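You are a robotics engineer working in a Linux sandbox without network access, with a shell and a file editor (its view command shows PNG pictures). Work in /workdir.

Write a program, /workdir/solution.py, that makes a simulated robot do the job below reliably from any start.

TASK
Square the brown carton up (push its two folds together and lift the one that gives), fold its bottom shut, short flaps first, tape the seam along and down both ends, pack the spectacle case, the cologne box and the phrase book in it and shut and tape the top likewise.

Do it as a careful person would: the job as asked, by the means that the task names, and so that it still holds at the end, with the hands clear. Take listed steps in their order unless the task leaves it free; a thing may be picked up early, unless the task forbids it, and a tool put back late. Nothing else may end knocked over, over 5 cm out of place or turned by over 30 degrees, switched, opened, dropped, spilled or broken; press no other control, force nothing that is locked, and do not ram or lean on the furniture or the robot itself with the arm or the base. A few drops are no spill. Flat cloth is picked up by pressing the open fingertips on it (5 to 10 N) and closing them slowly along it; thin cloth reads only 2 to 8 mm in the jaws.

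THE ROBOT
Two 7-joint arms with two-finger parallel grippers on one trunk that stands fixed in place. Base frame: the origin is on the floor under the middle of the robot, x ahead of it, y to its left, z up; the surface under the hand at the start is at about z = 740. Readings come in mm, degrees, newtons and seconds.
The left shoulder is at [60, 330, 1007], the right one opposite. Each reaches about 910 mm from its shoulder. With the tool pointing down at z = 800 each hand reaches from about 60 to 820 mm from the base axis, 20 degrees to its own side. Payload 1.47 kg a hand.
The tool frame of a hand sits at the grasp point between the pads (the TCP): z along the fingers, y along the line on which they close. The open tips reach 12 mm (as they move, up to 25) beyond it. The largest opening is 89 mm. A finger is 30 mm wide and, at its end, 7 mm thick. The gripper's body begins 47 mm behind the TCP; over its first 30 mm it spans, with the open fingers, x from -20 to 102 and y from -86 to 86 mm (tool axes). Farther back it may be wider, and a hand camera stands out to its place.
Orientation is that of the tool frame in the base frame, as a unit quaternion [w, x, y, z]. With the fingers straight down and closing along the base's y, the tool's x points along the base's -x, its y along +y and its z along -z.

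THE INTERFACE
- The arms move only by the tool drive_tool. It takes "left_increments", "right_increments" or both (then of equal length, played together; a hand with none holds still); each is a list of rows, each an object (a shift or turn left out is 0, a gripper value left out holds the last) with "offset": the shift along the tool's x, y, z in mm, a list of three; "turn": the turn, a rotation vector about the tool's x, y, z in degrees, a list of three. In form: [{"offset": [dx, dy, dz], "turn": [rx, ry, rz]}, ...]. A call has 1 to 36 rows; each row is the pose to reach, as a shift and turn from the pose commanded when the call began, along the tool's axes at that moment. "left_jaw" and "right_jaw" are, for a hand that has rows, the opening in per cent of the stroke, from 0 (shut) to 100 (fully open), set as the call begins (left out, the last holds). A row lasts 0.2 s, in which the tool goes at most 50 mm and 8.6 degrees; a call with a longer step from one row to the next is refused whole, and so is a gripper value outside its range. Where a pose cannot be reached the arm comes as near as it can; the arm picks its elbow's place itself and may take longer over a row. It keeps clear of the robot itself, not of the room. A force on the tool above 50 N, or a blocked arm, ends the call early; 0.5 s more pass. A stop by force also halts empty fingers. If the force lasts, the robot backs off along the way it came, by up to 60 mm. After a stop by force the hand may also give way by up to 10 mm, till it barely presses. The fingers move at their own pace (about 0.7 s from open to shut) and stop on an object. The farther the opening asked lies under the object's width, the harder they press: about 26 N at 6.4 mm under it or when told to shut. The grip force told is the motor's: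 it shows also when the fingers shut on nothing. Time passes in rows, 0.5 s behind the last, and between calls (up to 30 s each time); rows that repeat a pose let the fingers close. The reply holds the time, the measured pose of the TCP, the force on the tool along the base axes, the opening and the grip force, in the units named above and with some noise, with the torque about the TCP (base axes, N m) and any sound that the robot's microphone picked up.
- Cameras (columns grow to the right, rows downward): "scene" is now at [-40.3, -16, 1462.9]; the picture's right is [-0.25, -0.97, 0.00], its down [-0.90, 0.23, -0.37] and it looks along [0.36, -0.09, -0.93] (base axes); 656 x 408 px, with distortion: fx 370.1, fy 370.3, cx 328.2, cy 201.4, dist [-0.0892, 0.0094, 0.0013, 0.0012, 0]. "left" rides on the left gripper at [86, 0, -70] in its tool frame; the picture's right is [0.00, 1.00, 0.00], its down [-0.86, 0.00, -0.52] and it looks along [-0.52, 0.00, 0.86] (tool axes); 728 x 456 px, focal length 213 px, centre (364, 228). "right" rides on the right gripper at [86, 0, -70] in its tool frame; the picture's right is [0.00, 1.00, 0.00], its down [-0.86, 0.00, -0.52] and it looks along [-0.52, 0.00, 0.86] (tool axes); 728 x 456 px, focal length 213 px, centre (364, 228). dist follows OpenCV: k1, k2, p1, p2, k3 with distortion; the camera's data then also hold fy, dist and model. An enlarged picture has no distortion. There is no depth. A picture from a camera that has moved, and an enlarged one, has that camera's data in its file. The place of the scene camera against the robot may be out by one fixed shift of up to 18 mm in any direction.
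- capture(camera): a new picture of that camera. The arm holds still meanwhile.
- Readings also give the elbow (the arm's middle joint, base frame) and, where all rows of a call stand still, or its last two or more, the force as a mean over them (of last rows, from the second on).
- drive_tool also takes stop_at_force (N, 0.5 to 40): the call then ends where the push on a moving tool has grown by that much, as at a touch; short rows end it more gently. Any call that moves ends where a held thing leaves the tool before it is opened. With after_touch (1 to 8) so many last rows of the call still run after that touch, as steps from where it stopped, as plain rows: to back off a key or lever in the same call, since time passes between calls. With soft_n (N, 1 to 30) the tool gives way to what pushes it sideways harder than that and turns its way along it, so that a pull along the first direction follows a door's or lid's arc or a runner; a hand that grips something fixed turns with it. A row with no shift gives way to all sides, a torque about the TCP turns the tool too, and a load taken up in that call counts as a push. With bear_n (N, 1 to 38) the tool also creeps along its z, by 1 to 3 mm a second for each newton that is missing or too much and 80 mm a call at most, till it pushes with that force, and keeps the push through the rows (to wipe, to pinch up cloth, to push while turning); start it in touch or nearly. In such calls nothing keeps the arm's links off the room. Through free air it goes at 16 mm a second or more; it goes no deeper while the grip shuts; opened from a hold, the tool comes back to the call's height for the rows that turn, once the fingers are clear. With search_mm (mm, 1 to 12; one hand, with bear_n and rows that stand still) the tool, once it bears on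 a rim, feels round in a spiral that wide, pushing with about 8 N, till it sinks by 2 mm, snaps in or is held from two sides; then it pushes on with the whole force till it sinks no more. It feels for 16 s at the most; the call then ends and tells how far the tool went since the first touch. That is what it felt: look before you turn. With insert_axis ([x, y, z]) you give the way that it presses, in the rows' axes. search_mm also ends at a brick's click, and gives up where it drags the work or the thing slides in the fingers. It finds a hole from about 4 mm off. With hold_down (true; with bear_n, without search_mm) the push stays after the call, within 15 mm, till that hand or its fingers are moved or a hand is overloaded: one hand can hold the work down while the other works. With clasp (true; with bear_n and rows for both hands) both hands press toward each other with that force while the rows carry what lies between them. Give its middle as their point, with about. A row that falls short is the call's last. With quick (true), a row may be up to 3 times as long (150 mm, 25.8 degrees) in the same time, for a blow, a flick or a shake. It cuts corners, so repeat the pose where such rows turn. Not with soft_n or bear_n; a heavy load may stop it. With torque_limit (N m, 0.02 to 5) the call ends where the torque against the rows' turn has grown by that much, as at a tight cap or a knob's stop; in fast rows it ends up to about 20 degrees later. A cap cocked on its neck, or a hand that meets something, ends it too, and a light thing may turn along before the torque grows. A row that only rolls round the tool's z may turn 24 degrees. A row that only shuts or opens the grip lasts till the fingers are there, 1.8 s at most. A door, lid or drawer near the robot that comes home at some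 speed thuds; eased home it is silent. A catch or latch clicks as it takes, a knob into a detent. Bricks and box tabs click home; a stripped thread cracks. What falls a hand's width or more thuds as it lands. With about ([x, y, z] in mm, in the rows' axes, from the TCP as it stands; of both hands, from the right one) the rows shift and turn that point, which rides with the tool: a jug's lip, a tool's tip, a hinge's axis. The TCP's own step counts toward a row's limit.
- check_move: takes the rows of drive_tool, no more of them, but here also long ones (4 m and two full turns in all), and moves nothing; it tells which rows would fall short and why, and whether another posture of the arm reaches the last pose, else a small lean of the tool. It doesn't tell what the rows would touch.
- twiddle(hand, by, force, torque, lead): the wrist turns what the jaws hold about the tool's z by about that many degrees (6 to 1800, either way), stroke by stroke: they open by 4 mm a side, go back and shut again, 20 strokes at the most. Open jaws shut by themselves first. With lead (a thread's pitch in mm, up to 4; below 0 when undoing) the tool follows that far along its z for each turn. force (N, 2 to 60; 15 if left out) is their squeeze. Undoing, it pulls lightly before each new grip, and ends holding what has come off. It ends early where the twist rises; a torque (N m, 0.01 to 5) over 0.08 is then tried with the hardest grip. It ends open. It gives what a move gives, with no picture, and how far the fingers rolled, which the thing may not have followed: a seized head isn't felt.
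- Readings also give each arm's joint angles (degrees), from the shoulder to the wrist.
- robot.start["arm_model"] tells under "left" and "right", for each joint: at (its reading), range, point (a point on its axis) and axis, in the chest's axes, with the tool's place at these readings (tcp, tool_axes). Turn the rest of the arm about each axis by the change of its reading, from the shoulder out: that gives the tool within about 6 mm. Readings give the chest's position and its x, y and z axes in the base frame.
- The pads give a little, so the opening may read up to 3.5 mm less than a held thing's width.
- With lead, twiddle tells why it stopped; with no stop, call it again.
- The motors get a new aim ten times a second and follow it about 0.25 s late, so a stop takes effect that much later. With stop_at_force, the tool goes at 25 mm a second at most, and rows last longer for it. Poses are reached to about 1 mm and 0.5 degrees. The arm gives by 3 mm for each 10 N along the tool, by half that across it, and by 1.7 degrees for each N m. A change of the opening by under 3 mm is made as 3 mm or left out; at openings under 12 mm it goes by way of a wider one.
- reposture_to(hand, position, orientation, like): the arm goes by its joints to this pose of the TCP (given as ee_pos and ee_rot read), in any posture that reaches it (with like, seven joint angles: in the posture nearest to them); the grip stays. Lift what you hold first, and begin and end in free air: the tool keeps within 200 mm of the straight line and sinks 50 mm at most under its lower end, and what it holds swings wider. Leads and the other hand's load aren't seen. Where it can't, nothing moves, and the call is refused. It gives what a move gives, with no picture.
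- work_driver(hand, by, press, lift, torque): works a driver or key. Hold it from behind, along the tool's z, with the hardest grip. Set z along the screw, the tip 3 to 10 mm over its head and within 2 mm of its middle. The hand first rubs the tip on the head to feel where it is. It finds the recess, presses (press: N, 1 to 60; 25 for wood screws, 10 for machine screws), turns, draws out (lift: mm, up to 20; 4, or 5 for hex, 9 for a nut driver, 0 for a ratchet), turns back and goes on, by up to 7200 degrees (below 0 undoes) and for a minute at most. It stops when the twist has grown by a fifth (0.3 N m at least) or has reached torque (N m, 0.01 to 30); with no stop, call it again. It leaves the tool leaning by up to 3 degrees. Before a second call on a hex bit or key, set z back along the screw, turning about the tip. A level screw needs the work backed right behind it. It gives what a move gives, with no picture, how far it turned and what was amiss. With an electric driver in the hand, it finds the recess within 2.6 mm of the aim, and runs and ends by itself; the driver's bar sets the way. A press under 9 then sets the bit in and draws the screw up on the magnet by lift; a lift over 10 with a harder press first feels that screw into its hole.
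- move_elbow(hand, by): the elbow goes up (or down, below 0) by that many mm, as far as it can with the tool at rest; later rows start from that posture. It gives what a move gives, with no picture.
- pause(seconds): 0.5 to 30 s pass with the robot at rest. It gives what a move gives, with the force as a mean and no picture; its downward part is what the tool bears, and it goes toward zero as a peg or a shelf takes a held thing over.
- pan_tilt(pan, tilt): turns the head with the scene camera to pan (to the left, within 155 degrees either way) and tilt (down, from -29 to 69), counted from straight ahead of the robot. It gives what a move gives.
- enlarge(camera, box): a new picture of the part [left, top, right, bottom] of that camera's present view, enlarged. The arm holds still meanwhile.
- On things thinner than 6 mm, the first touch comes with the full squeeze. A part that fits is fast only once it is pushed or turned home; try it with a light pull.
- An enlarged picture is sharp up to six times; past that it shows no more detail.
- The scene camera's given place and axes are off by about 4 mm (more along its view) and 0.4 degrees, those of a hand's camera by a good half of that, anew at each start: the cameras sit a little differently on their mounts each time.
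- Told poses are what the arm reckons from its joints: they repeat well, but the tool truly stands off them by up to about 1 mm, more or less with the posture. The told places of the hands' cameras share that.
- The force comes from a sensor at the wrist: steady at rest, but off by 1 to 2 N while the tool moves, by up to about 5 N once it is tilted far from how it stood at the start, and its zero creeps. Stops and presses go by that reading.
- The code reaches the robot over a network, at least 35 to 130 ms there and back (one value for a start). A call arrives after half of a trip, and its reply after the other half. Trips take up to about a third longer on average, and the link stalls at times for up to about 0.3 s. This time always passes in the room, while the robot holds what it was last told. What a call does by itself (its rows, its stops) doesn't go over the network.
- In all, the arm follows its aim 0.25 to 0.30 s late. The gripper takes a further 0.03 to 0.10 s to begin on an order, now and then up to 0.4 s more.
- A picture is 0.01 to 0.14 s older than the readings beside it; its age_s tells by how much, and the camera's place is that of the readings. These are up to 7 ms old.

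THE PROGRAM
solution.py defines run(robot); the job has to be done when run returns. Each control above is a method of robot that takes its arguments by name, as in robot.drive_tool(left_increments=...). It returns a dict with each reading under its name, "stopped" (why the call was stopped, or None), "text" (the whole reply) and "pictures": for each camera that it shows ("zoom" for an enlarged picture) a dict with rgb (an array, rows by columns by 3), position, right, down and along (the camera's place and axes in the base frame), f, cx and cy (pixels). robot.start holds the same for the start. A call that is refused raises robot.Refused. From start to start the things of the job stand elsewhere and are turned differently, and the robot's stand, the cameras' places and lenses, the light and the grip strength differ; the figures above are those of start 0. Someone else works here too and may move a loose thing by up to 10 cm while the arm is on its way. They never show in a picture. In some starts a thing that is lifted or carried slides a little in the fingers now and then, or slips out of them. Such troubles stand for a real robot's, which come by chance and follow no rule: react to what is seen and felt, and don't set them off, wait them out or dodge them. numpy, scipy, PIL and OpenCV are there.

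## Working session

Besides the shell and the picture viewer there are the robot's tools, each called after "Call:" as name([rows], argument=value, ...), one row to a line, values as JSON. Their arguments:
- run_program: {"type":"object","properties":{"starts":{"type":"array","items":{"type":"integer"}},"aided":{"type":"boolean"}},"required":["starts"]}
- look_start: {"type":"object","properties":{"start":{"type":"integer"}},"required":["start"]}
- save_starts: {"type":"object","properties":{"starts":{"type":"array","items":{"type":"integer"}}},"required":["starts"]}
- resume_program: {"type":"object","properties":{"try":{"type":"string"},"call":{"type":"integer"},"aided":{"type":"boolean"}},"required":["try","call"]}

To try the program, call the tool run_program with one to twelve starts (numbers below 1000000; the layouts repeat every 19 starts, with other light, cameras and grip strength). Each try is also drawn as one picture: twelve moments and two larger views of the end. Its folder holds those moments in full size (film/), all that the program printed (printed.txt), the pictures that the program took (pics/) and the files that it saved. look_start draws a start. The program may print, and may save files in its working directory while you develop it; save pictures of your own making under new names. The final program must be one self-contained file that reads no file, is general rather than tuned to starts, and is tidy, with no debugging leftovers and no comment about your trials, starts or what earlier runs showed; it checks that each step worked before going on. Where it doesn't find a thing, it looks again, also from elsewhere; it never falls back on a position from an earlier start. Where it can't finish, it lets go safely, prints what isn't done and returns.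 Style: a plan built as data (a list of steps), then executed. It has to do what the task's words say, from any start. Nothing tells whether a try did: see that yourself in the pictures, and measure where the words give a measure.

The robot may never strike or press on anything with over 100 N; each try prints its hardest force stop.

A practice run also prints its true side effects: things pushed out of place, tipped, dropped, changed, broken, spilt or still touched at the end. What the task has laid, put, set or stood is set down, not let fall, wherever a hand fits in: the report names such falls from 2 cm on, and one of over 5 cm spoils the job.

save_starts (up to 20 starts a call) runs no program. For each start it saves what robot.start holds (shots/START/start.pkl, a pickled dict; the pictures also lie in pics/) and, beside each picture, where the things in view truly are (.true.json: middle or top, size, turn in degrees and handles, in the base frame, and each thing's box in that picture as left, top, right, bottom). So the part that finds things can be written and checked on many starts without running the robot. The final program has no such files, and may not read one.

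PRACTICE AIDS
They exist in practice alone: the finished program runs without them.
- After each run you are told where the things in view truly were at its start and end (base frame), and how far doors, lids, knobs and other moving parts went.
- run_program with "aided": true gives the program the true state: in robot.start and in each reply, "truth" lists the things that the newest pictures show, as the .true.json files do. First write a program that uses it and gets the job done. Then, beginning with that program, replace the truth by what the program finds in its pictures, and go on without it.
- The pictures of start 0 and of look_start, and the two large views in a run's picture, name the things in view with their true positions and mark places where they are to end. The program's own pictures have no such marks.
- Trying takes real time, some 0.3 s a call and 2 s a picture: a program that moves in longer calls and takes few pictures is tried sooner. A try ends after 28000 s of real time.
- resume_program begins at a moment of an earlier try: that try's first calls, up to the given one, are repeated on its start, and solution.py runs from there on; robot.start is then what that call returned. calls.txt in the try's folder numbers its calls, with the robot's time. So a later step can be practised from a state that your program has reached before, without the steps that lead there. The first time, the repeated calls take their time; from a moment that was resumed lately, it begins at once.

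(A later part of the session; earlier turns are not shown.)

```bash
cd /workdir; cat src/5_poses.py; sed -n 1,280p src/6_job.py
```

```text
# ------------------------------------------------------------------ hand poses in the carton's frame

DOWN = axes(-Z, X)
FOLD_OPENING, CLASP_OPENING = 44.5, 44.5


def from_end(hand, elevation):
    """Pointing at the carton from the hand's own end, the camera on top."""
    c, s = cos_sin(elevation)
    return axes(-(c * SIDE[hand] * Y + s * Z), Z)


def leaning(hand, lean):
    """Pointing down and a little inward, the camera on the outside."""
    return turn(X, -SIDE[hand] * lean) @ axes(-Z, SIDE[hand] * Y)


ASLANT = turn(Z, 42) @ from_end('left', 32)


def on_folds(hand, long_slope, short_slope, gap=0.0):
    """Fingers' edges on a fold of the flat carton, whose lower panels rise at these slopes."""
    side, panel, slope, other = ((1, LONG_PANEL, long_slope, short_slope) if hand == 'left' else
                                 (-1, SHORT_PANEL, short_slope, long_slope))
    c, s = cos_sin(slope)
    bulge = 2.4 * cos_sin((long_slope + short_slope) / 2)[1] + gap
    fold = vec(0, (SHORT_PANEL - LONG_PANEL) / 2 + side * (panel * c + bulge), 4 + panel * s)
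    R = leaning(hand, max(0, other - 60))
    return fingertips(fold + min(11, fold[2] - 2) * R[:, 2], R, FOLD_OPENING, -FINGER_HALF_WIDTH)


def on_end_wall(hand, height, roll, gap=0.0):
    """Fingertips on an end wall, rolled about the carton's long axis."""
    rolled = turn(Y, roll)
    point = height * Z + rolled @ vec(0, SIDE[hand] * (HALF_LENGTH + HALF_BOARD + gap), 20)
    return fingertips(point, rolled @ from_end(hand, 50), CLASP_OPENING, FINGER_HALF_WIDTH)


def on_flap(hinge, way, angle, radius, R, opening=0.0):
    """A fingertip behind a flap that is tilted by an angle toward a way."""
    c, s = cos_sin(angle)
    normal = s * Z - c * way
    thickness = FINGER_THICKNESS / 2 if opening else FINGER_THICKNESS
    stand_off = HALF_BOARD + FINGER_HALF_WIDTH * abs(normal @ R[:, 0]) + thickness * abs(normal @ R[:, 1])
    return fingertips(hinge + radius * (c * Z + s * way) + stand_off * normal, R, opening)


def on_short_bottom_flap(hand, angle):
    way = -SIDE[hand] * Y
    return on_flap((BOTTOM_UP + SHORT_HINGE) * Z - HALF_LENGTH * way, way, angle, 45, leaning(hand, 17))


def on_long_bottom_flap(hand, angle):
    """The left hand folds the near flap, the right the far one."""
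    way = SIDE[hand] * X
    return on_flap(vec(0, -5 * SIDE[hand], BOTTOM_UP + LONG_HINGE) - HALF_WIDTH * way, way, angle, 52, leaning(hand, 35))


def on_short_top_flap(hand, angle):
    """The right hand is open, so that its second finger comes down on the left flap."""
    hinge = vec(0, SIDE[hand] * HALF_LENGTH, TOP_UP + SHORT_HINGE)
    if hand == 'left':
        return on_flap(hinge - 15 * X, -Y, angle, 42, from_end(hand, 35))
    spread = (STROKE + FINGER_THICKNESS) / 2
    radius = np.interp(angle, [55, 78], [45, HALF_LENGTH - spread])
    return on_flap(hinge + 33 * X, Y, angle, radius, DOWN, STROKE).moved(spread * Y)


def on_long_top_flap(hand, angle):
    """As at the bottom; while it still leans outward, the flap is pushed by its edge."""
    R, along = (turn(Z, 45) @ leaning(hand, 40), 20) if hand == 'left' else (from_end(hand, 45), -30)
    way = SIDE[hand] * X
    pose = on_flap(vec(0, along, TOP_UP + LONG_HINGE) - HALF_WIDTH * way, way, max(angle, 0), 52, R)
    c, s = cos_sin(min(angle, 0))
    return pose.moved(LONG_FLAP * (s * way + (c - 1) * Z))


def inside_long_flap(hand, angle):
    way = -SIDE[hand] * X
    return on_flap(vec(0, 12 * SIDE[hand], TOP_UP + LONG_HINGE) + HALF_WIDTH * way, way, angle, 55, from_end(hand, 55))


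def astride_seam(top, along):
    return fingertips(vec(0, along, top), ASLANT, STROKE, -FINGER_HALF_WIDTH)


def facing_end(hand, top):
    """The camera sees an end wall and the top."""
    return fingertips(vec(0, 200 * SIDE[hand], top + 110), leaning(hand, 32), STROKE)


def grip_for(item):
    """The grip on an item, and the tool's pose when the item is on its seat in the carton."""
    _, width, height = item.size
    camera = -math.copysign(1, item.hand_at)
    tool = fingertips(vec(camera * (item.hand_at - item.seat[0]), 0, height - item.depth), DOWN, width)
    return (Grip(tool, tool.moved(vec(-45, 0, 110)), width, width + 18, width - 7),
            Pose(vec(0, *item.seat), turn(Z, 90 * camera)) @ tool)


ROLLER_IN_GUN = Pose(28.5 * Z, np.eye(3))
GRIP_IN_GUN = Pose(vec(-197, 33.8, 31.5), axes(X - Z, X + Z))
TAPING_GRIP = Grip(GRIP_IN_GUN, GRIP_IN_GUN.moved(130 * Z), 22, 62, 0)
GRIP_AT_ROLLER = ROLLER_IN_GUN.inverse() @ GRIP_IN_GUN


def carrying_gun(along, height):
    """The gun half way between lying and taping."""
    return Pose(vec(130, along, height), turn(Y, 45)) @ GRIP_AT_ROLLER


def taping(along, height, lean, push=np.zeros(3)):
    """Tool pose that has the roller at a place over the seam, and bears on it with a push."""
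    c, s = cos_sin(lean)
    tool = Pose(vec(0, along, height), axes(X, s * Y - c * Z)) @ GRIP_AT_ROLLER
    lever = (vec(0, along, height) - tool.p) / 1000
    give = 0.2 * push + 1000 * np.cross(math.radians(1.7) * np.cross(lever, push), lever)
    return tool.moved(give)


# ------------------------------------------------------------------ the steps

# Where both arms work on the carton at ease.
SQUARING_PLACE, WORKPLACE, PACKING_PLACE = vec(418, -260), vec(378, -250), vec(378, -210)


def choose_site(things, room, needs, easiest, leeway):
    """Where to work: in easy reach of both arms, and with the other things off the rectangles needs(site)."""
    others = np.vstack([pose.place(rim(name)) for name, pose in things.items()])

    def site_fault(site):
        x, y, _ = site.p
        clear = min(clearance(others, pose, np.outer([1, -1], [*half, 1000])) for pose, half in needs(site))
        off = np.abs(site.p[:2] - easiest) / leeway
        return (fault(clear, 45) + fault(room.back - x - 118, 45) + fault(x - room.front - 55, 45)
                + np.sum(off ** 4 + 0.02 * off ** 2))

    return min((on_table(x, y) for x in range(330, 461, 10) for y in range(-400, -79, 10)), key=site_fault)


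class Job:
    def __init__(self, robot):
        self.hands = Hands(robot)
        self.eyes = Eyes(self.hands)
        self.room = Room(200.0, 120.0, 550.0, 120.0)
        self.carton, self.shape = on_table(450, MIDLINE), 'flat'
        self.things = dict.fromkeys([GUN, *ITEMS], self.carton)    # where the loose things were last seen
        self.places = {}                                           # where things that were taken up came from

    # -- getting about and finding things

    def enter(self, ways, openings):
        """Brings hands to the first poses of their ways, by way of the travel height."""
        self.hands.begin(ways, self.room)
        self.hands.move({hand: way[0] for hand, way in ways.items()}, 45, openings=openings)

    def park(self, *which):
        self.hands.withdraw()
        for hand in which:
            rest = Pose(vec(230, 540 * SIDE[hand], TRAVEL_HEIGHT), DOWN)
            if self.hands.aim[hand].gap(rest)[0] > 10:
                self.enter({hand: [rest]}, {})

    def viewpoints(self):
        """Views of the table from the head, and then from high over each half."""
        self.park(*SIDE)
        for pan, tilt in HEAD_POSES:
            self.hands.call('pan_tilt', pan=pan, tilt=tilt)
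            yield self.eyes.view('scene')
        for hand, side in SIDE.items():
            self.enter({hand: [Pose(vec(470, MIDLINE + 230 * side, TRAVEL_HEIGHT), turn(Y, -30) @ DOWN)]}, {hand: STROKE})
            yield self.eyes.view(hand)

    def look_around(self):
        """Finds the carton and the loose things anew, roughly; gives those that are nowhere to be seen."""
        unseen = [self.shape, *self.things]
        for view in self.viewpoints():
            for name in unseen.copy():
                sighting = find(name, [view], self.things.get(name, self.carton), 800)
                if sighting.misfit < ROUGH_FIT:
                    unseen.remove(name)
                    if name in self.things:
                        self.things[name] = sighting.pose
                    else:
                        self.carton = sighting.pose
            if not unseen:
                break
        return unseen

    def survey(self):
        unseen = self.look_around()
        require(not unseen, 'nowhere to be seen: ' + ', '.join(unseen))
        self.room = find_room(next(self.viewpoints()), self.carton, self.things)

    def home_in(self, name, guess, hover):
        """Keeps hands at hover(pose) till their cameras find the thing where they are aimed."""
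        for _ in range(4):
            sighting = find(name, self.eyes.look(hover(guess)), guess, 140)
            require(sighting.misfit < ROUGH_FIT, f'"{name}" is not where it was seen')
            self.hands.move(hover(sighting.pose))
            distance, angle = guess.gap(sighting.pose)
            if sighting.misfit < GOOD_FIT and distance < 15 and angle < 6:
                return sighting.pose
            guess = sighting.pose
        raise Trouble(f'no steady sight of "{name}"')

    # -- moving by the carton's frame

    def in_base(self, local, carton=None):
        """Ways in the base frame from poses or ways in the carton's, making up for a load that has slid."""
        return {hand: [(carton or self.carton) @ pose @ self.hands.slid(hand) for pose in ([way] if isinstance(way, Pose) else way)]
                for hand, way in local.items()}

    def follow(self, local, step=35, **options):
        return self.hands.move(self.in_base(local), step, **options)

    def feel_way(self, local):
        self.hands.feel_way(self.in_base(local))

    def aim_at_carton(self, hover):
        self.carton = self.home_in(self.shape, self.carton, partial(self.in_base, hover))

    def approach_carton(self, local, openings, height=90):
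        """Takes the hands over the first of their poses in the carton's frame, and looks."""
        hover = {hand: way[0].moved(height * Z) for hand, way in local.items()}
        self.enter(self.in_base({hand: [hover[hand]] + way for hand, way in local.items()}), openings)
        self.aim_at_carton(hover)
        self.hands.tare(*SIDE)

    def carry_carton(self, frames, step, **options):
        """Moves the carton's frame through poses, both hands riding with it."""
        grips = {hand: self.carton.inverse() @ self.hands.aim[hand] for hand in SIDE}
        rows = fill_in([[self.carton] + frames], step, 3)[0]
        touched = self.hands.move({hand: [frame @ grip for frame in rows] for hand, grip in grips.items()}, **options)
        self.carton = frames[-1]
        return touched

    def inward(self):
        return {hand: -side * self.carton.R[:, 1] for hand, side in SIDE.items()}

    # -- checks

    def inspect(self, shape):
        """Views of both ends of the carton, which may have got a new shape."""
        top = max(np.vstack(outline(name))[:, 2].max() for name in (self.shape, shape))
        self.enter(self.in_base({hand: facing_end(hand, top) for hand in SIDE}), dict.fromkeys(SIDE, STROKE))
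        return self.eyes.look(SIDE)

    def has_become(self, shape):
        """Whether the carton shows this shape rather than its former one."""
        views = self.inspect(shape)
        former, new = (find(name, views, self.carton, 140) for name in (self.shape, shape))
        if new.misfit > min(former.misfit, GOOD_FIT):
            return False
        self.carton, self.shape = new.pose, shape
        return True

    def is_taped(self, shape, middle):
        """Whether tape shows all along the seam and down both ends."""
        views, top = self.inspect(shape), middle + LONG_HINGE + HALF_BOARD
        carton = find(shape, views, self.carton, 140).pose
        half = np.array([vec(0, along, top) for along in range(0, 97, 16)]
                        + [vec(0, HALF_LENGTH + HALF_BOARD, top - down) for down in (15, 35)])
        if not all(shows_tape(view, carton, half * vec(1, side, 1)) for view, side in zip(views, SIDE.values())):
            return False
        self.carton, self.shape = carton, shape
        return True

    def is_packed(self, name):
        item = ITEMS[name]
        area = max(area_inside(view, self.carton, item.colour) for view in self.eyes.look(['scene', *SIDE]))
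        print('area', area / (item.size[0] * item.size[1]))
        if area < 0.15 * item.size[0] * item.size[1]:
            return False
        del self.things[name]
        return True

    # -- the carton's body

    def slide_flat(self):
        """Slides the flat carton to where both folds and all later steps have room."""
        hands = self.hands
        goal = choose_site(self.things, self.room, lambda site: [(site, (40, 215))] + [
            (self.carton.toward(site, part), (118, 175)) for part in (0.25, 0.5, 0.75, 1)], SQUARING_PLACE, (60, 150))
        rest = {hand: fingertips(vec(0, 130 * side, 14), from_end(hand, 65), FOLD_OPENING, -FINGER_HALF_WIDTH)
                for hand, side in SIDE.items()}
        self.approach_carton({hand: [pose, self.carton.inverse() @ goal @ pose] for hand, pose in rest.items()},
                             dict.fromkeys(SIDE, FOLD_OPENING), 130)
        self.feel_way({hand: pose.moved(4 * Z) for hand, pose in rest.items()})
        hands.press(dict.fromkeys(SIDE, -Z), 8, 3.5)
        self.carry_carton([goal], 8)
        hands.shift(dict.fromkeys(SIDE, 130 * Z), 15)
        self.aim_at_carton({hand: pose.moved(130 * Z) for hand, pose in rest.items()})
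        require(np.all(np.less(self.carton.gap(goal), (30, 8))), 'it did not come along')

    def square_up(self):
        """Pushes the folds together, lifts the left one and bends the creases past square."""
        hands = self.hands

        def folds(*slopes, gap=0.0):
            knots = [np.linspace(a, b, 9)[1:] for a, b in zip(slopes, slopes[1:])]
            return {hand: [on_folds(hand, *pair, gap) for pair in (np.vstack(knots) if knots else slopes)] for hand in SIDE}

        beside = {hand: on_folds(hand, 0, 0, 9) for hand in SIDE}
        whole = folds((0, 0), (63, 63), (8, 72))
        self.approach_carton({hand: [beside[hand]] + whole[hand] for hand in SIDE},
                             dict.fromkeys(SIDE, FOLD_OPENING), 110)
        self.feel_way({hand: pose.moved(8 * Z) for hand, pose in beside.items()})
        self.follow(beside, 3)
        hands.press(self.inward(), 22, 3.3)
        self.carton = self.carton.moved(np.mean([hands.pose(hand).p - (self.carton @ beside[hand]).p for hand in SIDE], 0)
                                        @ self.carton.R[:, 1] * self.carton.R[:, 1])
        hands.shift({'left': 36 * Z + 2 * self.inward()['left']}, 2)
        self.follow(folds((13, 2), (25, 8)), 6)
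        print('span', hands.force('left'), hands.force('right'))
        self.follow(folds((25, 8), (45, 45), (63, 63)), 10)
        hands.wait(15)
        self.follow(folds((63, 63), (45, 41), (8, 72)), 10)
        hands.shift({hand: -25 * way for hand, way in self.inward().items()}, 3)
        self.carton = self.carton @ Pose(52 * Y, np.eye(3))

    def roll(self, before, after, easiest):
        """Clasps the end walls and gives the carton a quarter turn away from the robot."""
        hands = self.hands
        aloft, gap = 160.0, 32 if self.shape == 'tube' else 18
        site = choose_site(self.things, self.room, lambda site: [(site, (118, 135))], easiest, (40, 65))
        to_site = self.carton.inverse() @ site
        self.approach_carton({hand: [on_end_wall(hand, before, -45, gap)]
                              + [to_site @ on_end_wall(hand, aloft, roll) for roll in sweep(-45, 45, 15)]
                              + [to_site @ on_end_wall(hand, after, 45, 18)] for hand in SIDE},
                             dict.fromkeys(SIDE, CLASP_OPENING), 130)
        self.feel_way({hand: on_end_wall(hand, before, -45, gap) for hand in SIDE})
        self.follow({hand: on_end_wall(hand, before, -45, -2) for hand in SIDE}, 3)
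        hands.press(self.inward(), 12, 2.5)
        try:
            self.carry_carton([self.carton.moved(20 * Z), site.moved((aloft - before) * Z)], 10)
            self.carton = self.carton.moved(before * Z)
            self.carry_carton([self.carton @ turned(Y, 90)], 10)
            require(all(hands.force(hand) @ way < -4 for hand, way in self.inward().items()), 'the carton slipped out')
            hands.shift(dict.fromkeys(SIDE, (after + 9 - aloft) * Z), 10)
        finally:
            self.carton = site
            lowest = min(hands.aim[hand].p[2] for hand in SIDE)
            hands.shift(dict.fromkeys(SIDE, min(TABLE + 35 - lowest, -20) * Z), 1.5, stop_at_force=3)
            hands.shift({hand: -20 * way for hand, way in self.inward().items()}, 4)

    # -- the flaps

    def shut_bottom(self):
        """Folds opposite flaps together; the short ones go far in, so that they stay down."""
        hands = self.hands

        def arcs(on_flap, first, last):
            return {hand: [on_flap(hand, angle) for angle in sweep(first, last, 7)] for hand in SIDE}

        short, long = arcs(on_short_bottom_flap, -22, 150), arcs(on_long_bottom_flap, -22, 86)
        across = {hand: [on_short_bottom_flap(hand, 70).moved(100 * Z), long[hand][0].moved(60 * Z), long[hand][0]]
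                  for hand in SIDE}
        self.approach_carton({hand: short[hand] + across[hand] + long[hand] for hand in SIDE},
                             dict.fromkeys(SIDE, 0))
        self.feel_way({hand: way[0] for hand, way in short.items()})
        self.follow(short)
        peek(self, 'short')
        hands.press({hand: -way for hand, way in self.inward().items()}, 9, 2)
        peek(self, 'spread')
        self.follow(arcs(on_short_bottom_flap, 150, 70))
        self.follow(across, 20)
        peek(self, 'across')
        require(not self.follow(long, stop_at_force=16), 'the long flaps are blocked')
        peek(self, 'long')
        hands.shift(dict.fromkeys(SIDE, -8 * Z), 2)
        peek(self, 'pressed')
        hands.wait(20)
        self.follow(arcs(on_long_bottom_flap, 84, 35))
        hands.shift(dict.fromkeys(SIDE, 60 * Z))

    def shut_top(self):
        """Folds the short flaps, and holds them down till a long flap lies over them."""
        hands = self.hands
        angles = {'left': [*sweep(-22, 55, 7), *np.linspace(60, 99, 7), *[99] * 7],
                  'right': [*sweep(-22, 55, 7), *[55] * 7, *np.linspace(60, 94, 7)]}
        short = {hand: [on_short_top_flap(hand, angle) for angle in angles[hand]] for hand in SIDE}

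        def long(hand, first, last):
            return [on_long_top_flap(hand, angle) for angle in sweep(first, last, 7)]

        wide = {hand: on_long_top_flap(hand, -55).moved(-20 * side * X) for hand, side in SIDE.items()}
        round_corner = [short['left'][-1].moved(vec(0, 25, 45)), short['left'][-1].moved(vec(0, 100, 70)),
                        wide['left'].moved(vec(0, 120, 50)), wide['left']]
        over_the_top = [short['right'][-1].moved(vec(5, 0, 110)), short['right'][-1].moved(vec(40, -50, 110)),
                        wide['right'].at_height(TOP_UP + 190), wide['right']]
        self.approach_carton(in_turn(short, {'left': round_corner + long('left', -55, 56)},
                                     {'right': over_the_top[:2]}, {'left': long('left', 56, 90)},
                                     {'right': over_the_top[2:] + long('right', -55, 90)}),
                             {'left': 0, 'right': STROKE})
        self.feel_way({hand: way[0] for hand, way in short.items()})
        self.follow(short)
        peek(self, 'short')
        hands.shift({'right': -8 * Z}, 3)
```

```bash
cd /workdir; sed -n 280,600p src/6_job.py
```

```text
        hands.shift({'right': -8 * Z}, 3)
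        hands.press({'right': -Z}, 16, 2.5)
        self.follow({'left': round_corner}, 20)
        peek(self, 'held')
        require(not self.follow({'left': long('left', -55, 56)}, stop_at_force=16), 'the near long flap is blocked')
        peek(self, 'near 62')
        self.follow({'right': over_the_top[:2]}, 15)
        peek(self, 'left alone')
        self.follow({'left': long('left', 56, 90)})
        hands.press({'left': -Z}, 14, 2.5)
        peek(self, 'near')
        self.follow({'right': over_the_top[2:]}, 25, openings={'right': 0})
        require(not self.follow({'right': long('right', -55, 86)}, stop_at_force=16), 'the far long flap is blocked')
        hands.shift({'right': -8 * Z}, 2)
        peek(self, 'far')
        hands.wait(20)
        self.follow({hand: long(hand, 84, 35) for hand in SIDE})
        hands.shift(dict.fromkeys(SIDE, 60 * Z))

    def flare_flaps(self):
        """Bends the long flaps outward, so that the gripper's knuckles fit between them."""
        ways = {hand: [inside_long_flap(hand, angle) for angle in sweep(-18, 90, 7)] for hand in SIDE}
        self.approach_carton(ways, dict.fromkeys(SIDE, 0))
        self.feel_way({hand: way[0] for hand, way in ways.items()})
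        self.follow(ways)
        self.follow({hand: way[:6:-1] for hand, way in ways.items()})
        self.hands.shift(dict.fromkeys(SIDE, 80 * Z))

    # -- taking things up and setting them down

    def way_to(self, hand, thing, grip):
        at = thing @ grip.tool
        return [self.hands.arms[hand].in_reach(thing @ grip.hover), at.moved(45 * Z), at]

    def obstacles(self, but):
        """Frames and corners of the carton and the other loose things."""
        return [(self.carton, np.vstack(outline(self.shape))),
                *[(pose, np.vstack([part, part * (X + Y)])) for name, pose in self.things.items() if name != but
                  for part in outline(name)]]

    def cramped(self, name, poses, opening):
        """How badly a hand that goes for a thing through these poses comes near anything else."""
        points = np.vstack([pose.place(part) for pose in poses for part in hand_parts(opening)])
        return (fault(min(clearance(points, *obstacle) for obstacle in self.obstacles(name)), 15)
                + fault((points[:, 2] + 10 - self.room.height(points, 15)).min(), 12))

    def choose_grip(self, name, grip, onward):
        """The fault, the hand and the pose of the thing that suit best; onward(hand, thing) gives the poses that follow."""
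        self.hands.withdraw()
        choices = []
        for hand, thing in product(SIDE, either_way(self.things[name])):
            way = self.way_to(hand, thing, grip)
            choices.append((self.cramped(name, way, grip.wide)
                            + self.hands.fault_of(hand, way + onward(hand, thing), self.room), hand, thing))
        return min(choices, key=lambda choice: choice[0])

    def take(self, name, hand, grip, onward=()):
        """Grips a thing and lifts it a little, in a posture that also suits the onward poses."""
        hands = self.hands
        self.park(OTHER[hand])
        self.enter({hand: [*self.way_to(hand, self.things[name], grip), *onward]}, {hand: grip.wide})
        self.things[name] = self.home_in(name, self.things[name], lambda thing: {hand: self.way_to(hand, thing, grip)[0]})
        way = self.way_to(hand, self.things[name], grip)
        hands.tare(hand)
        hands.feel_way({hand: way[1:]})
        hands.grip(hand, name, grip)
        seen = hands.load.first_seen = self.eyes.load_in_hand()
        if not (seen and abs((seen @ grip.tool).p[0]) < 10 and abs(hands.opening(hand) - grip.width) < 4.5):
            hands.let_go(grip.wide)
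            raise Trouble(f'the {name} is not well in the fingers')
        self.places.setdefault(name, self.things[name])
        hands.move({hand: way[1]}, 15)

    def lower_load(self, pose):
        """Lowers the load toward a pose of the tool till it is felt to stand; gives how much too high it is."""
        hands, hand = self.hands, self.hands.load.hand
        self.eyes.watch_load()
        pose = pose @ hands.slid(hand)
        hands.move({hand: pose.at_height(hands.aim[hand].p[2])})
        if not hands.move({hand: pose.moved(14 * Z)}, 15, stop_at_force=6):
            hands.shift({hand: -30 * Z}, 1.5, stop_at_force=4)
        return hands.pose(hand).p[2] - pose.p[2]

    def put_back(self):
        """Sets whatever is held down in the place that it came from."""
        load = self.hands.load
        if load:
            way = self.way_to(load.hand, self.places[load.name], load.grip)
            self.enter({load.hand: way}, {})
            print('put back at', self.lower_load(way[-1]))
            self.hands.let_go(load.grip.wide)
            self.things[load.name] = self.places.pop(load.name)
            self.hands.shift({load.hand: 50 * Z}, 15)

    # -- the tape

    def lay_strip(self, middle):
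        """One strip: up the left end, along the seam, down the right end, cut on the blade."""
        hands = self.hands
        top = middle + LONG_HINGE + HALF_BOARD
        end, seam, low = HALF_LENGTH + HALF_BOARD, top + ROLLER, top - 44
        wall = end + ROLLER
        to_left_end = [carrying_gun(-wall - 60, top + 85), carrying_gun(wall + 35, top + 85), taping(wall + 40, top, 0),
                       taping(wall + 12, low, 0)]
        off_right_end = [taping(-wall - 20, low + 10, 36), taping(-wall - 20, top, 30), to_left_end[0]]
        aside, hover = astride_seam(top + 58, 45).moved(-100 * X), astride_seam(top + 58, -55)
        ways = in_turn({'right': to_left_end[:3], 'left': [aside] * 3}, {'left': [hover, astride_seam(top, -55)]},
                       {'right': [to_left_end[3], taping(wall, seam, 0), taping(end - 30, seam, 0)]},
                       {'left': [hover, aside]}, {'right': [taping(20, seam, 33), taping(-80, seam, 55)]},
                       {'left': [astride_seam(top + 50, 62), astride_seam(top, 62)]},
                       {'right': [taping(-wall, seam, 55), taping(-wall, low, 55)] + off_right_end})
        self.enter(self.in_base(ways), {'left': 0})
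        self.follow({'right': to_left_end[1]}, 25)
        self.feel_way({'right': to_left_end[2]})
        self.aim_at_carton({'left': aside, 'right': to_left_end[2]})
        self.follow({'left': hover})
        hands.set_jaws({'left': STROKE})
        hands.tare(*SIDE)
        self.follow({'left': astride_seam(top + 2, -55)}, 6)
        hands.press({'left': -Z}, 18, 3.5)

        along = self.carton.R[:, 1]
        require(np.all(np.less(self.eyes.watch_load(), (20, 15))), 'the tape gun has slid too far')
        self.follow({'right': to_left_end[2:] + [taping(wall, low, 0)]}, 15)
        hands.press({'right': -along}, 8, 0.8, 45)
        hands.shift({'right': (top - 12 - low) * Z}, 4)
        peek(self, 'wall 1')
        hands.shift({'right': (12 + ROLLER - 2) * Z}, 3)
        peek(self, 'up')
        for lift in range(-1, 8, 2):
            self.follow({'right': [taping(end - 12, seam + lift, 0)] * 3}, 3)
            if hands.force('right') @ along < 2.8:
                break
        print('lift', lift)
        peek(self, 'in')
        hands.press({'right': -Z}, 10, 3.5)
        peek(self, 'pressed')
        hands.shift({'right': -16 * along}, 4)
        peek(self, 'corner')
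        require(hands.force('right') @ along < 4, 'the roller is caught on the corner')
        sunk = hands.aim['right'].p[2] - self.in_base({'right': taping(0, seam, 0, -10 * Z)})['right'][0].p[2]
        print('sunk', sunk)
        seam += sunk
        self.follow({'left': astride_seam(top + 25, -55)}, 10)
        self.follow({'left': [hover, hover, aside]}, 20, openings={'left': 0})
        self.follow({'right': [taping(place, seam, np.interp(place, [-20, 80], [55, 0]), -9 * Z)
                               for place in sweep(76, -80, 6)]}, 12)
        peek(self, 'seam')
        self.follow({'left': [astride_seam(top + 50, 62), astride_seam(top + 15, 62)]}, openings={'left': STROKE})
        self.follow({'left': astride_seam(top + 1, 62)}, 4)
        hands.press({'left': -Z}, 16, 3.5)
        self.follow({'right': [taping(-wall, seam, 55, -9 * Z), taping(-wall - 10, top + 4, 55), taping(-wall - 10, top - 8, 55)]}, 4)
        peek(self, 'corner 2')
        hands.press({'right': along}, 8, 0.8, 45)
        hands.shift({'right': (low - top + 12) * Z}, 4)
        peek(self, 'wall 2')
        self.follow({'right': [taping(-wall, low, lean, 4 * Y) for lean in sweep(55, 36, 2)]})
        peek(self, 'cut')
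        self.follow({'right': off_right_end}, 15)
        self.follow({'left': astride_seam(top + 40, 62)}, 10)

    # -- packing

    def draw_clear(self, name, grip):
        """Draws a thing that is too far off or too hemmed in for its grip to a better place, with a fingertip."""
        hands, thing = self.hands, self.things[name]
        shoulders = {hand: hands.arms[hand].points[1] * (X + Y) + TABLE * Z for hand in SIDE}
        hand = min(SIDE, key=lambda hand: np.linalg.norm(thing.p - shoulders[hand]))

        def way_fault(way):
            swept = np.vstack([thing.moved(part * way).place(rim(name)) for part in (0.25, 0.5, 0.75, 1)])
            end = thing.moved(way)
            x, y, _ = end.p
            return (fault(min(clearance(swept, *obstacle) for obstacle in self.obstacles(name)), 15)
                    + min(self.cramped(name, self.way_to(hand, pose, grip), grip.wide + 30) for pose in either_way(end))
                    + fault(720 - np.linalg.norm(end.p - shoulders[hand]), 150)
                    + fault(min(x - self.room.front, self.room.left - y) - 30, 60))

        way = min((turn(Z, angle) @ X * length for angle in range(0, 360, 20) for length in (60, 100)), key=way_fault)
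        outward = thing.p - shoulders[hand]
        R = axes(np.interp(np.linalg.norm(outward), [450, 700], [0, 0.7]) * unit(outward) - Z, outward)

        def over(thing, height):
            return fingertips(thing.p + (ITEMS[name].size[2] + height) * Z, R, 0, -FINGER_HALF_WIDTH)

        self.park(OTHER[hand])
        self.enter({hand: [over(thing, 100), over(thing, 0), over(thing.moved(way), 0)]}, {hand: STROKE})
        thing = self.home_in(name, thing, lambda thing: {hand: over(thing, 100)})
        hands.set_jaws({hand: 0})
        hands.tare(hand)
        hands.feel_way({hand: over(thing, 6)})
        hands.press({hand: -Z}, 6, 3.5)
        hands.shift({hand: way}, 6)
        hands.shift({hand: 100 * Z}, 10)
        hands.set_jaws({hand: STROKE})
        self.things[name] = self.home_in(name, thing.moved(way), lambda thing: {hand: over(thing, 100)})

    def pack(self, name):
        hands = self.hands
        grip, seated = grip_for(ITEMS[name])
        above = seated.at_height(235)

        def onward(hand, thing):
            """The camera swings round on the far side, where the wrist has its range."""
            first, last = hands.arms[hand].in_reach((thing @ grip.tool).at_height(TABLE + 235)), self.carton @ above
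            half_way = Pose((first.p + last.p) / 2, turn(Z, (first.yaw + last.yaw) / 2) @ DOWN)
            return [first, half_way, last, self.carton @ seated]

        for draws_left in (2, 1, 0):
            badness, hand, self.things[name] = self.choose_grip(name, grip, onward)
            print('pack fault', badness)
            if badness < 1.5 or not draws_left:
                break
            self.draw_clear(name, grip)
        self.take(name, hand, grip, onward(hand, self.things[name]))
        hands.move({hand: onward(hand, self.things[name])[:-1]}, 22)
        self.aim_at_carton({hand: above})
        too_high = self.lower_load(self.carton @ seated)
        print('seated at', too_high)
        require(too_high < 12, f'the {name} does not go in')
        hands.let_go(grip.width + 7)
        hands.shift({hand: (above.p[2] - seated.p[2]) * Z}, 15)

    # -- when something has gone wrong

    def recover(self):
        """Gets back to empty hands, a known table and the tape gun in its place."""
        self.hands.back_out()
        self.put_back()
        unseen = self.look_around()
        if GUN in self.places:
            require(GUN not in unseen, 'the tape gun is nowhere to be seen')
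            self.take(GUN, 'right', TAPING_GRIP)
            self.put_back()

    def let_go_anywhere(self):
        load = self.hands.load
        if load:
            self.lower_load(self.hands.aim[load.hand].at_height(TABLE + 30))
            self.hands.let_go(load.grip.wide)

    def give_up(self):
        for measure in (self.hands.back_out, self.put_back, self.let_go_anywhere, partial(self.park, *SIDE)):
            with suppress(Trouble):
                measure()


# ------------------------------------------------------------------ the plan

ATTEMPTS = 6


class Step(NamedTuple):
    title: str
    actions: list
    check: Callable = None    # tells whether the step's goal is reached, where the actions do not see to that


def make_plan(job):
    def carton_step(title, shape, action, *arguments):
        return Step(title, [partial(action, *arguments)], partial(job.has_become, shape))

    def tape_step(title, shape, middle):
        return Step(title, [partial(job.take, GUN, 'right', TAPING_GRIP), partial(job.lay_strip, middle), job.put_back],
                    partial(job.is_taped, shape, middle))

    return [
        Step('find the things', [job.survey]),
        Step('slide the flat carton clear', [job.slide_flat]),
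        carton_step('square the carton up', 'tube', job.square_up),
        carton_step('stand it bottom up', 'upended', job.roll, LYING, BOTTOM_UP, WORKPLACE),
        carton_step('fold the bottom shut', 'bottom folded', job.shut_bottom),
        tape_step('tape the bottom', 'bottom taped', BOTTOM_UP),
        carton_step('lay it on its side', 'on its side', job.roll, BOTTOM_UP, LYING, WORKPLACE),
        carton_step('stand it top up', 'open', job.roll, LYING, TOP_UP, PACKING_PLACE),
        carton_step('spread the top flaps', 'flared', job.flare_flaps),
        *[Step(f'pack the {name}', [partial(job.pack, name)], partial(job.is_packed, name)) for name in ITEMS],
        carton_step('fold the top shut', 'top folded', job.shut_top),
        tape_step('tape the top', 'top taped', TOP_UP),
        Step('take the hands clear', [partial(job.park, *SIDE)]),
    ]


def carry_out(job, step):
    """Tries a step till it has worked; tells whether it has."""
    for attempt in range(ATTEMPTS):
        try:
            if attempt:
                job.recover()
                if step.check and step.check():
                    return True
            for action in step.actions:
                action()
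            require(not step.check or step.check(), 'it does not look done')
            return True
        except (Trouble, ValueError) as trouble:
            print(f'Could not {step.title}: {trouble}.')
    return False


def run(robot):
    job = Job(robot)
    plan = make_plan(job)
    for number, step in enumerate(plan):
        if not carry_out(job, step):
            job.give_up()
            print('Not done: ' + '; '.join(left.title for left in plan[number:]) + '.')
            return
```

```bash
cd /workdir; cat dev/hooks.py dev/build dev/m dev/do; ls dev
```

```text
# ======================= dev hooks
import os, builtins, json, time, traceback, pickle
_log = open('log.txt', 'w'); np.set_printoptions(precision=1, suppress=True, linewidth=170)
def print(*a): builtins.print(*a, file=_log, flush=True)
_call = Hands.call; _truth = open('truth.jsonl', 'w'); Hands.n = 0; VERBOSE = False; PEEK = 1
def _state(t):
    t = {x['name'].replace('brown carton ', ''): x for x in t}; g = lambda n: str(int(t[n]['now'])) if n in t else '?'; W = ('left', 'right', 'front', 'back')
    c = t.get('brown carton')
    return f"wall {g('left wall')} {g('right wall')} B " + ' '.join(g(w + ' bottom flap') for w in W) + ' T ' + ' '.join(g(w + ' top flap') for w in W) + (f" {[int(v) for v in c['centre']]} {c['yaw']:.0f} {c['tilt']}" if c else '')
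def _logged(self, name, **k):
    try: r = _call(self, name, **k)
    except Trouble as t: print(f'   {Hands.n} REFUSED', str(t)[:200]); raise
    Hands.n += 1; Hands.moved |= name != 'capture'
    for sounds in re.findall(r'heard:(.*)', r['text']): _heard.extend(w[0] for w in re.findall(r'[a-z]+', sounds) if w in ('rip', 'snap'))
    if name == 'capture': _caps[k['camera']] += 1; _T.update({t['name'].replace('brown carton ', ''): t for t in r.get('truth') or []})
    for l in r['text'].split('\n'):
        key = l.split(':')[0]
        if not (key.startswith(('left_', 'right_', 'chest', 'head p', 'time', 'taken', 'stops so far', 'hardest press')) or 'joints allow' in key or 'cy of its own' in l or 'as was asked' in l or l in ('heard: rip', 'heard: snap') or 'tool changed' in l or l == 'every row is in reach') and l.strip(): print(f'   {Hands.n} >>', l[:170])
    if r.get('truth') and name in ('capture', 'enlarge'): _truth.write(json.dumps({'n': Hands.n, 'time': r.get('time'), 'truth': r['truth']}) + '\n'); _truth.flush()
    if name == 'reposture_to': print(f"   {Hands.n} {k['hand'][0]} q", np.array(r[k['hand'] + '_joint angles']).astype(int), *(['like', np.array(k['like']).astype(int)] if np.abs(np.array(r[k['hand'] + '_joint angles']) - k['like']).max() > 10 else []), f'fault {Arm.last:.2f}')
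    if VERBOSE and name == 'drive_tool':
        for h in SIDE:
            if h + '_increments' in k: print(f'   {Hands.n} {h[0]}', self.pose(h).p, 'F', self.force(h), 'w', self.opening(h), *([self.joints(h).astype(int)] if VERBOSE > 1 else []))
    return r
Hands.call = _logged
_plan = Hands.rank_postures
def _plan2(self, *a):
    r = _plan(self, *a); Arm.last = r[1].min(); return r
Hands.rank_postures = _plan2
_view = Eyes.view; _find = find; _T = {}; _looks = open('looks.jsonl', 'w'); _caps = dict.fromkeys(('left', 'right', 'scene'), 0)
def _view2(self, cam, hidden=()):
    if Hands.moved: _T.clear()
    Hands.moved = False; v = _view(self, cam, hidden); v.cam = cam; v.n = Hands.n; v.shot = _caps[cam]; v.reply = {k: v for k, v in self.hands.reply.items() if k.endswith(('angles', 'width', 'ee_pos', 'ee_rot'))}; v.load = self.hands.load and self.hands.load.name; return v
Eyes.view = _view2; Hands.moved = True
def _true(name, pose):
    t = _T; g = lambda n: np.array(t[n]['centre'])
    if name in ITEMS or name == 'tape gun':
        n = 'red tape gun' if name == 'tape gun' else name
        if n not in t: return None
        return (g(n) - pose.place(vec(-141.5, 50.2, 0) if name == 'tape gun' else 0 * Y))[:2], (t[n]['yaw'] - pose.yaw + 45) % 90 - 45
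    if 'brown carton' not in t: return None
    dy = t['brown carton']['yaw'] + 90 - pose.yaw
    if name == 'flat': return (g('brown carton') - pose.place(70 * Y))[:2], dy
    for a, b in (('left wall', 'right wall'), ('brown carton', 'back wall')):
        if a in t and b in t: return ((g(a) + g(b)) / 2 - pose.p)[:2], dy
def find(name, views, guess, reach):
    s = _find(name, views, guess, reach); e = _true(name, s.pose); cams = ''.join(v.cam[0] for v in views)
    print(f'   see {name} [{cams}] at', s.pose.p[:2], f'{s.pose.yaw:.1f} bend {s.bend:.0f} misfit {s.misfit:.2f} moved {guess.gap(s.pose)[0]:.0f}', *(['err', -e[0], f'{-e[1]:.1f}'] if e else []))
    _looks.write(json.dumps({'shots': [[v.cam, v.shot] for v in views], 'n': Hands.n, 'load': views[0].load, 'reply': views[0].reply, 'shape': name, 'guess': [*guess.p[:2], guess.yaw], 'reach': reach, 'true': e and [*(s.pose.p[:2] + e[0]), s.pose.yaw + e[1]]}) + '\n'); _looks.flush()
    return s
_fih = find_in_hand
def find_in_hand(name, view, tool, grip):
    s = _fih(name, view, tool, grip); o = tool.inverse() @ s.pose @ grip
    t = [t for n, t in _T.items() if n.endswith(name)]
    print(f'   inhand {name}', o.p, f'{turn_between(np.eye(3), o.R)[1]:.1f} misfit {s.misfit:.2f}', *(['true centre', tool.inverse().place(np.array(t[0]['centre']))] if t else []))
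    return s
_st = shows_tape
def shows_tape(view, carton, points):
    across = carton.place(points[:, None] + np.outer([-12, -6, 6, 12, -52, -42, 42, 52], X)); tint = view.sample(view.distance['card'] - view.distance['tape'], across)
    print('   tape', view.cam, (100 * (np.median(tint[:, :4], 1) - np.median(tint[:, 4:], 1))).astype(int)); return _st(view, carton, points)
def _inhand(job):
    load = job.hands.load
    if load:
        t = [t for t in job.hands.call('capture', camera=load.hand).get('truth') or [] if t['name'].endswith(load.name)]
        if t:
            o = job.hands.pose(load.hand).inverse().place(np.array(t[0]['centre'])); first = _held.setdefault(id(load), (o, load))[0]
            if np.linalg.norm(o - first) > 4: print('   SLID', load.name, o - first); _held[id(load)] = (o, load)
_held = {}; _heard = []
def peek(job, tag=''):
    if PEEK == 0 and tag != '':
        if tag == 'cut': print('   heard', ''.join(_heard)); _heard.clear()
        elif job.hands.load: _heard.append('|')
        return
    _inhand(job)
    r = job.hands.call('capture', camera='scene')
    if r.get('truth'): print('   peek', tag, _state(r['truth']), *(['FL', job.hands.force('left'), 'FR', job.hands.force('right'), ''.join(_heard)] if tag != '' else []))
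def _save(job, i):
    f = lambda p: [*p.p[:2], p.yaw]
    json.dump({'n': Hands.n, 'shape': job.shape, 'things': {n: f(p) for n, p in job.things.items()}, 'places': {n: f(p) for n, p in job.places.items() if n == GUN}, 'room': list(map(float, job.room)), 'carton': f(job.carton)}, open(f'state{i}.json', 'w'))
def _traced(f):
    def g():
        try: return f()
        except (Trouble, ValueError): print('   at', [f'{f.name}:{f.lineno}' for f in traceback.extract_tb(__import__('sys').exc_info()[2])][1:], 'call', Hands.n); raise
    return g
_carry_out = carry_out; _make_plan = make_plan; SPAN = [0, 99]
def make_plan(job):
    plan = [s._replace(actions=[_traced(a) for a in s.actions], check=s.check and _traced(s.check)) for s in _make_plan(job)]
    job.recover = _traced(job.recover); job.titles = [s.title for s in plan]; _save(job, SPAN[0])
    return plan[SPAN[0]:SPAN[1]] + [Step('extra', [partial(f, job)]) for f in EXTRA]
EXTRA = []
def carry_out(job, step):
    i = job.titles.index(step.title) if step.title in job.titles else 98
    print(f'== {i} {step.title} call {Hands.n} t {job.hands.reply["time"]:.0f}')
    ok = _carry_out(job, step); peek(job); _save(job, i + 1)
    if i == 0: print('   room', np.array(job.room))
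    return ok
def resume(first, last, state, model):
    SPAN[:] = first, last; init = Job.__init__
    def f(self, robot):
        robot.start = {**robot.start, **model} if state else robot.start
        if 'left_ee_pos' not in robot.start: robot.start = {**robot.start, **robot.pause(seconds=.5)}
        init(self, robot)
        if state:
            Hands.n = state['n']; self.things = {n: on_table(*v) for n, v in state['things'].items()}; self.room = Room(*state['room'])
            self.places = {n: on_table(*v) for n, v in state.get('places', {}).items()}; self.carton = on_table(*state['carton']); self.shape = state.get('shape')
    Job.__init__ = f
#!/usr/bin/env python3
"""build [final] [truth] [v|vv] [from=RUN:STEP] [to=STEP] [extra=file]"""
import sys,glob,json,pickle,os
os.chdir('/workdir'); A=dict((a.split('=')+[1])[:2] for a in sys.argv[1:])
parts=sorted(glob.glob('src/*.py'))
s=''.join(open(p).read() for p in parts)
if 'truth' in A: s+=open('dev/truth_eyes.py').read()
if 'final' not in A:
    s+=open('dev/hooks.py').read()
    if 'v' in A or 'vv' in A: s+='VERBOSE = %d\n'%(2 if 'vv' in A else 1)
    if 'quiet' in A: s+='PEEK = 0\n'
    first,state,model=0,None,None
    if 'from' in A:
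        run,first=map(int,A['from'].split(':')); d=glob.glob(f"runs/{run:03d}_start{A.get('s','*')}")[0]; state=json.load(open(f'{d}/state{first}.json'))
        st=pickle.load(open('shots/%d/start.pkl'%(int(d.split('start')[1])%19),'rb')); model={k:st[k] for k in('arm_model','chest position','chest axes')}
        print('resume',os.path.basename(d),state['n'])
    s+=f"resume({first}, {int(A.get('to',99))}, {state!r}, {model!r})\n"
    if 'extra' in A: s+=open(A['extra']).read()
open('solution.py','w').write(s); compile(s,'solution.py','exec')
#!/usr/bin/env python3
"""m FIRST [LAST] [s=START] [n=MAXLINES]: short summary of runs (only the unusual lines)"""
import sys,glob,re
O=dict(a.split('=') for a in sys.argv[1:] if '=' in a); P=[a for a in sys.argv[1:] if '=' not in a]
a=int(P[0]); b=int(P[1]) if len(P)>1 else 9999; N=int(O.get('n',14))
for d in sorted(glob.glob('/workdir/runs/*'),key=lambda d:(int(d.split('/')[-1].split('_')[0]),d)):
    n=int(d.split('/')[-1].split('_')[0])
    if not a<=n<=b or ('s' in O and d.split('start')[1] not in O['s'].split(',')): continue
    try: L=open(d+'/log.txt').read().split('\n')
    except FileNotFoundError: print(d,'no log'); continue
    step=''; out=[]; heard=[]; first=None
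    for i,l in enumerate(L):
        s=l.strip(); add=lambda t:out.append(f' [{step}] '+re.sub(r' +',' ',t))
        if l.startswith('=='): step=l.split()[1]; continue
        m=re.search(r' fault (-?[\d.]+)$',l)
        if m and not s.startswith('pack'):
            if float(m[1])>1.3: add(s[:100])
        elif s.startswith('see '):
            mis=float(re.search(r'misfit ([\d.]+)',s)[1]); mv=int(re.search(r'moved (\d+)',s)[1]); e=re.search(r'err \[(.*)\] (\S+)',s)
            big=e and (max(abs(float(v)) for v in e[1].split())>(25 if '[s]' in s else 9) or abs(float(e[2]))>(6 if '[s]' in s else 3))
            former=L[i+1].strip().startswith('see ') and '[lr]' in s and L[i+1].split('[')[0]!=l.split('[')[0] and '[lr]' in L[i+1]
            if former:
                m2=float(re.search(r'misfit ([\d.]+)',L[i+1])[1])
                if mis<m2+.02: add(f'close call {mis} vs {m2} '+s[:20])
            elif mis>.17 or big or (mv>35 and step!='0'): add(s[:120])
        elif s.startswith('inhand'):
            v=[float(x) for x in re.search(r'\[(.*?)\]',s)[1].split()]; ang=float(re.search(r'\] (\S+) misfit',s)[1]); mis=float(re.search(r'misfit ([\d.]+)',s)[1])
            if mis>.17 or abs(v[0])>8 or abs(ang)>(5 if 'gun' in s else 8): add(s[:100])
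        elif s.startswith('heard'): heard.append(s[6:])
        elif s.startswith('tape '):
            if min(map(int,re.findall(r'-?\d+',s)))<45: add(s)
        elif s.startswith('area'):
            if 0<float(s[5:])<.5: add(s[:10])
        elif s.startswith(('put back at','seated at')):
            if abs(float(s.split()[-1]))>7: add(s[:18])
        elif s.startswith('pack fault'):
            if float(s.split()[-1])>1: add(s[:16])
        elif s.startswith('lift'):
            if s!='lift -1': add(s)
        elif s.startswith("at ["): add(re.sub(r"[\[\]',]",'',s)[:90])
        elif 'held thing left' in l or 'heard: rip' in l or s.startswith(('width','sunk','room','end pic','span','peek')): pass
        elif s: add(s.replace('(the readings are from after the stop)','').replace('the force on the tool passed its limit','limit').split('; the commanded')[0][:130])
    print('#####',d.split('/')[-1],'step',step,*heard)
    print('\n'.join(out[:N])+(f'\n ... {len(out)-N} more' if len(out)>N else ''))
#!/bin/bash
# run a python edit script from stdin with ed.py loaded
cd /workdir/dev && python3 -c "from ed import *
import sys; exec(sys.stdin.read())"
aik.py
base.py
build
devbase.py
do
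dry.py
e1.py
e10.py
e11.py
e12.py
e13.py
e14.py
e15.py
e16.py
e2.py
e3.py
e4.py
e5.py
e6.py
e7.py
e8.py
e9.py
ed.py
ends.py
endview.py
gunlib.py
hooks.py
kin.py
lay.py
layouts.pkl
layouts.py
m
offline.py
pic.py
r
sq_exp.py
survey_test.py
t_dry.py
t_inhand.py
t_pack.py
t_tape.py
topview.py
truth_eyes.py
x_ends.py
x_tmp.py
```

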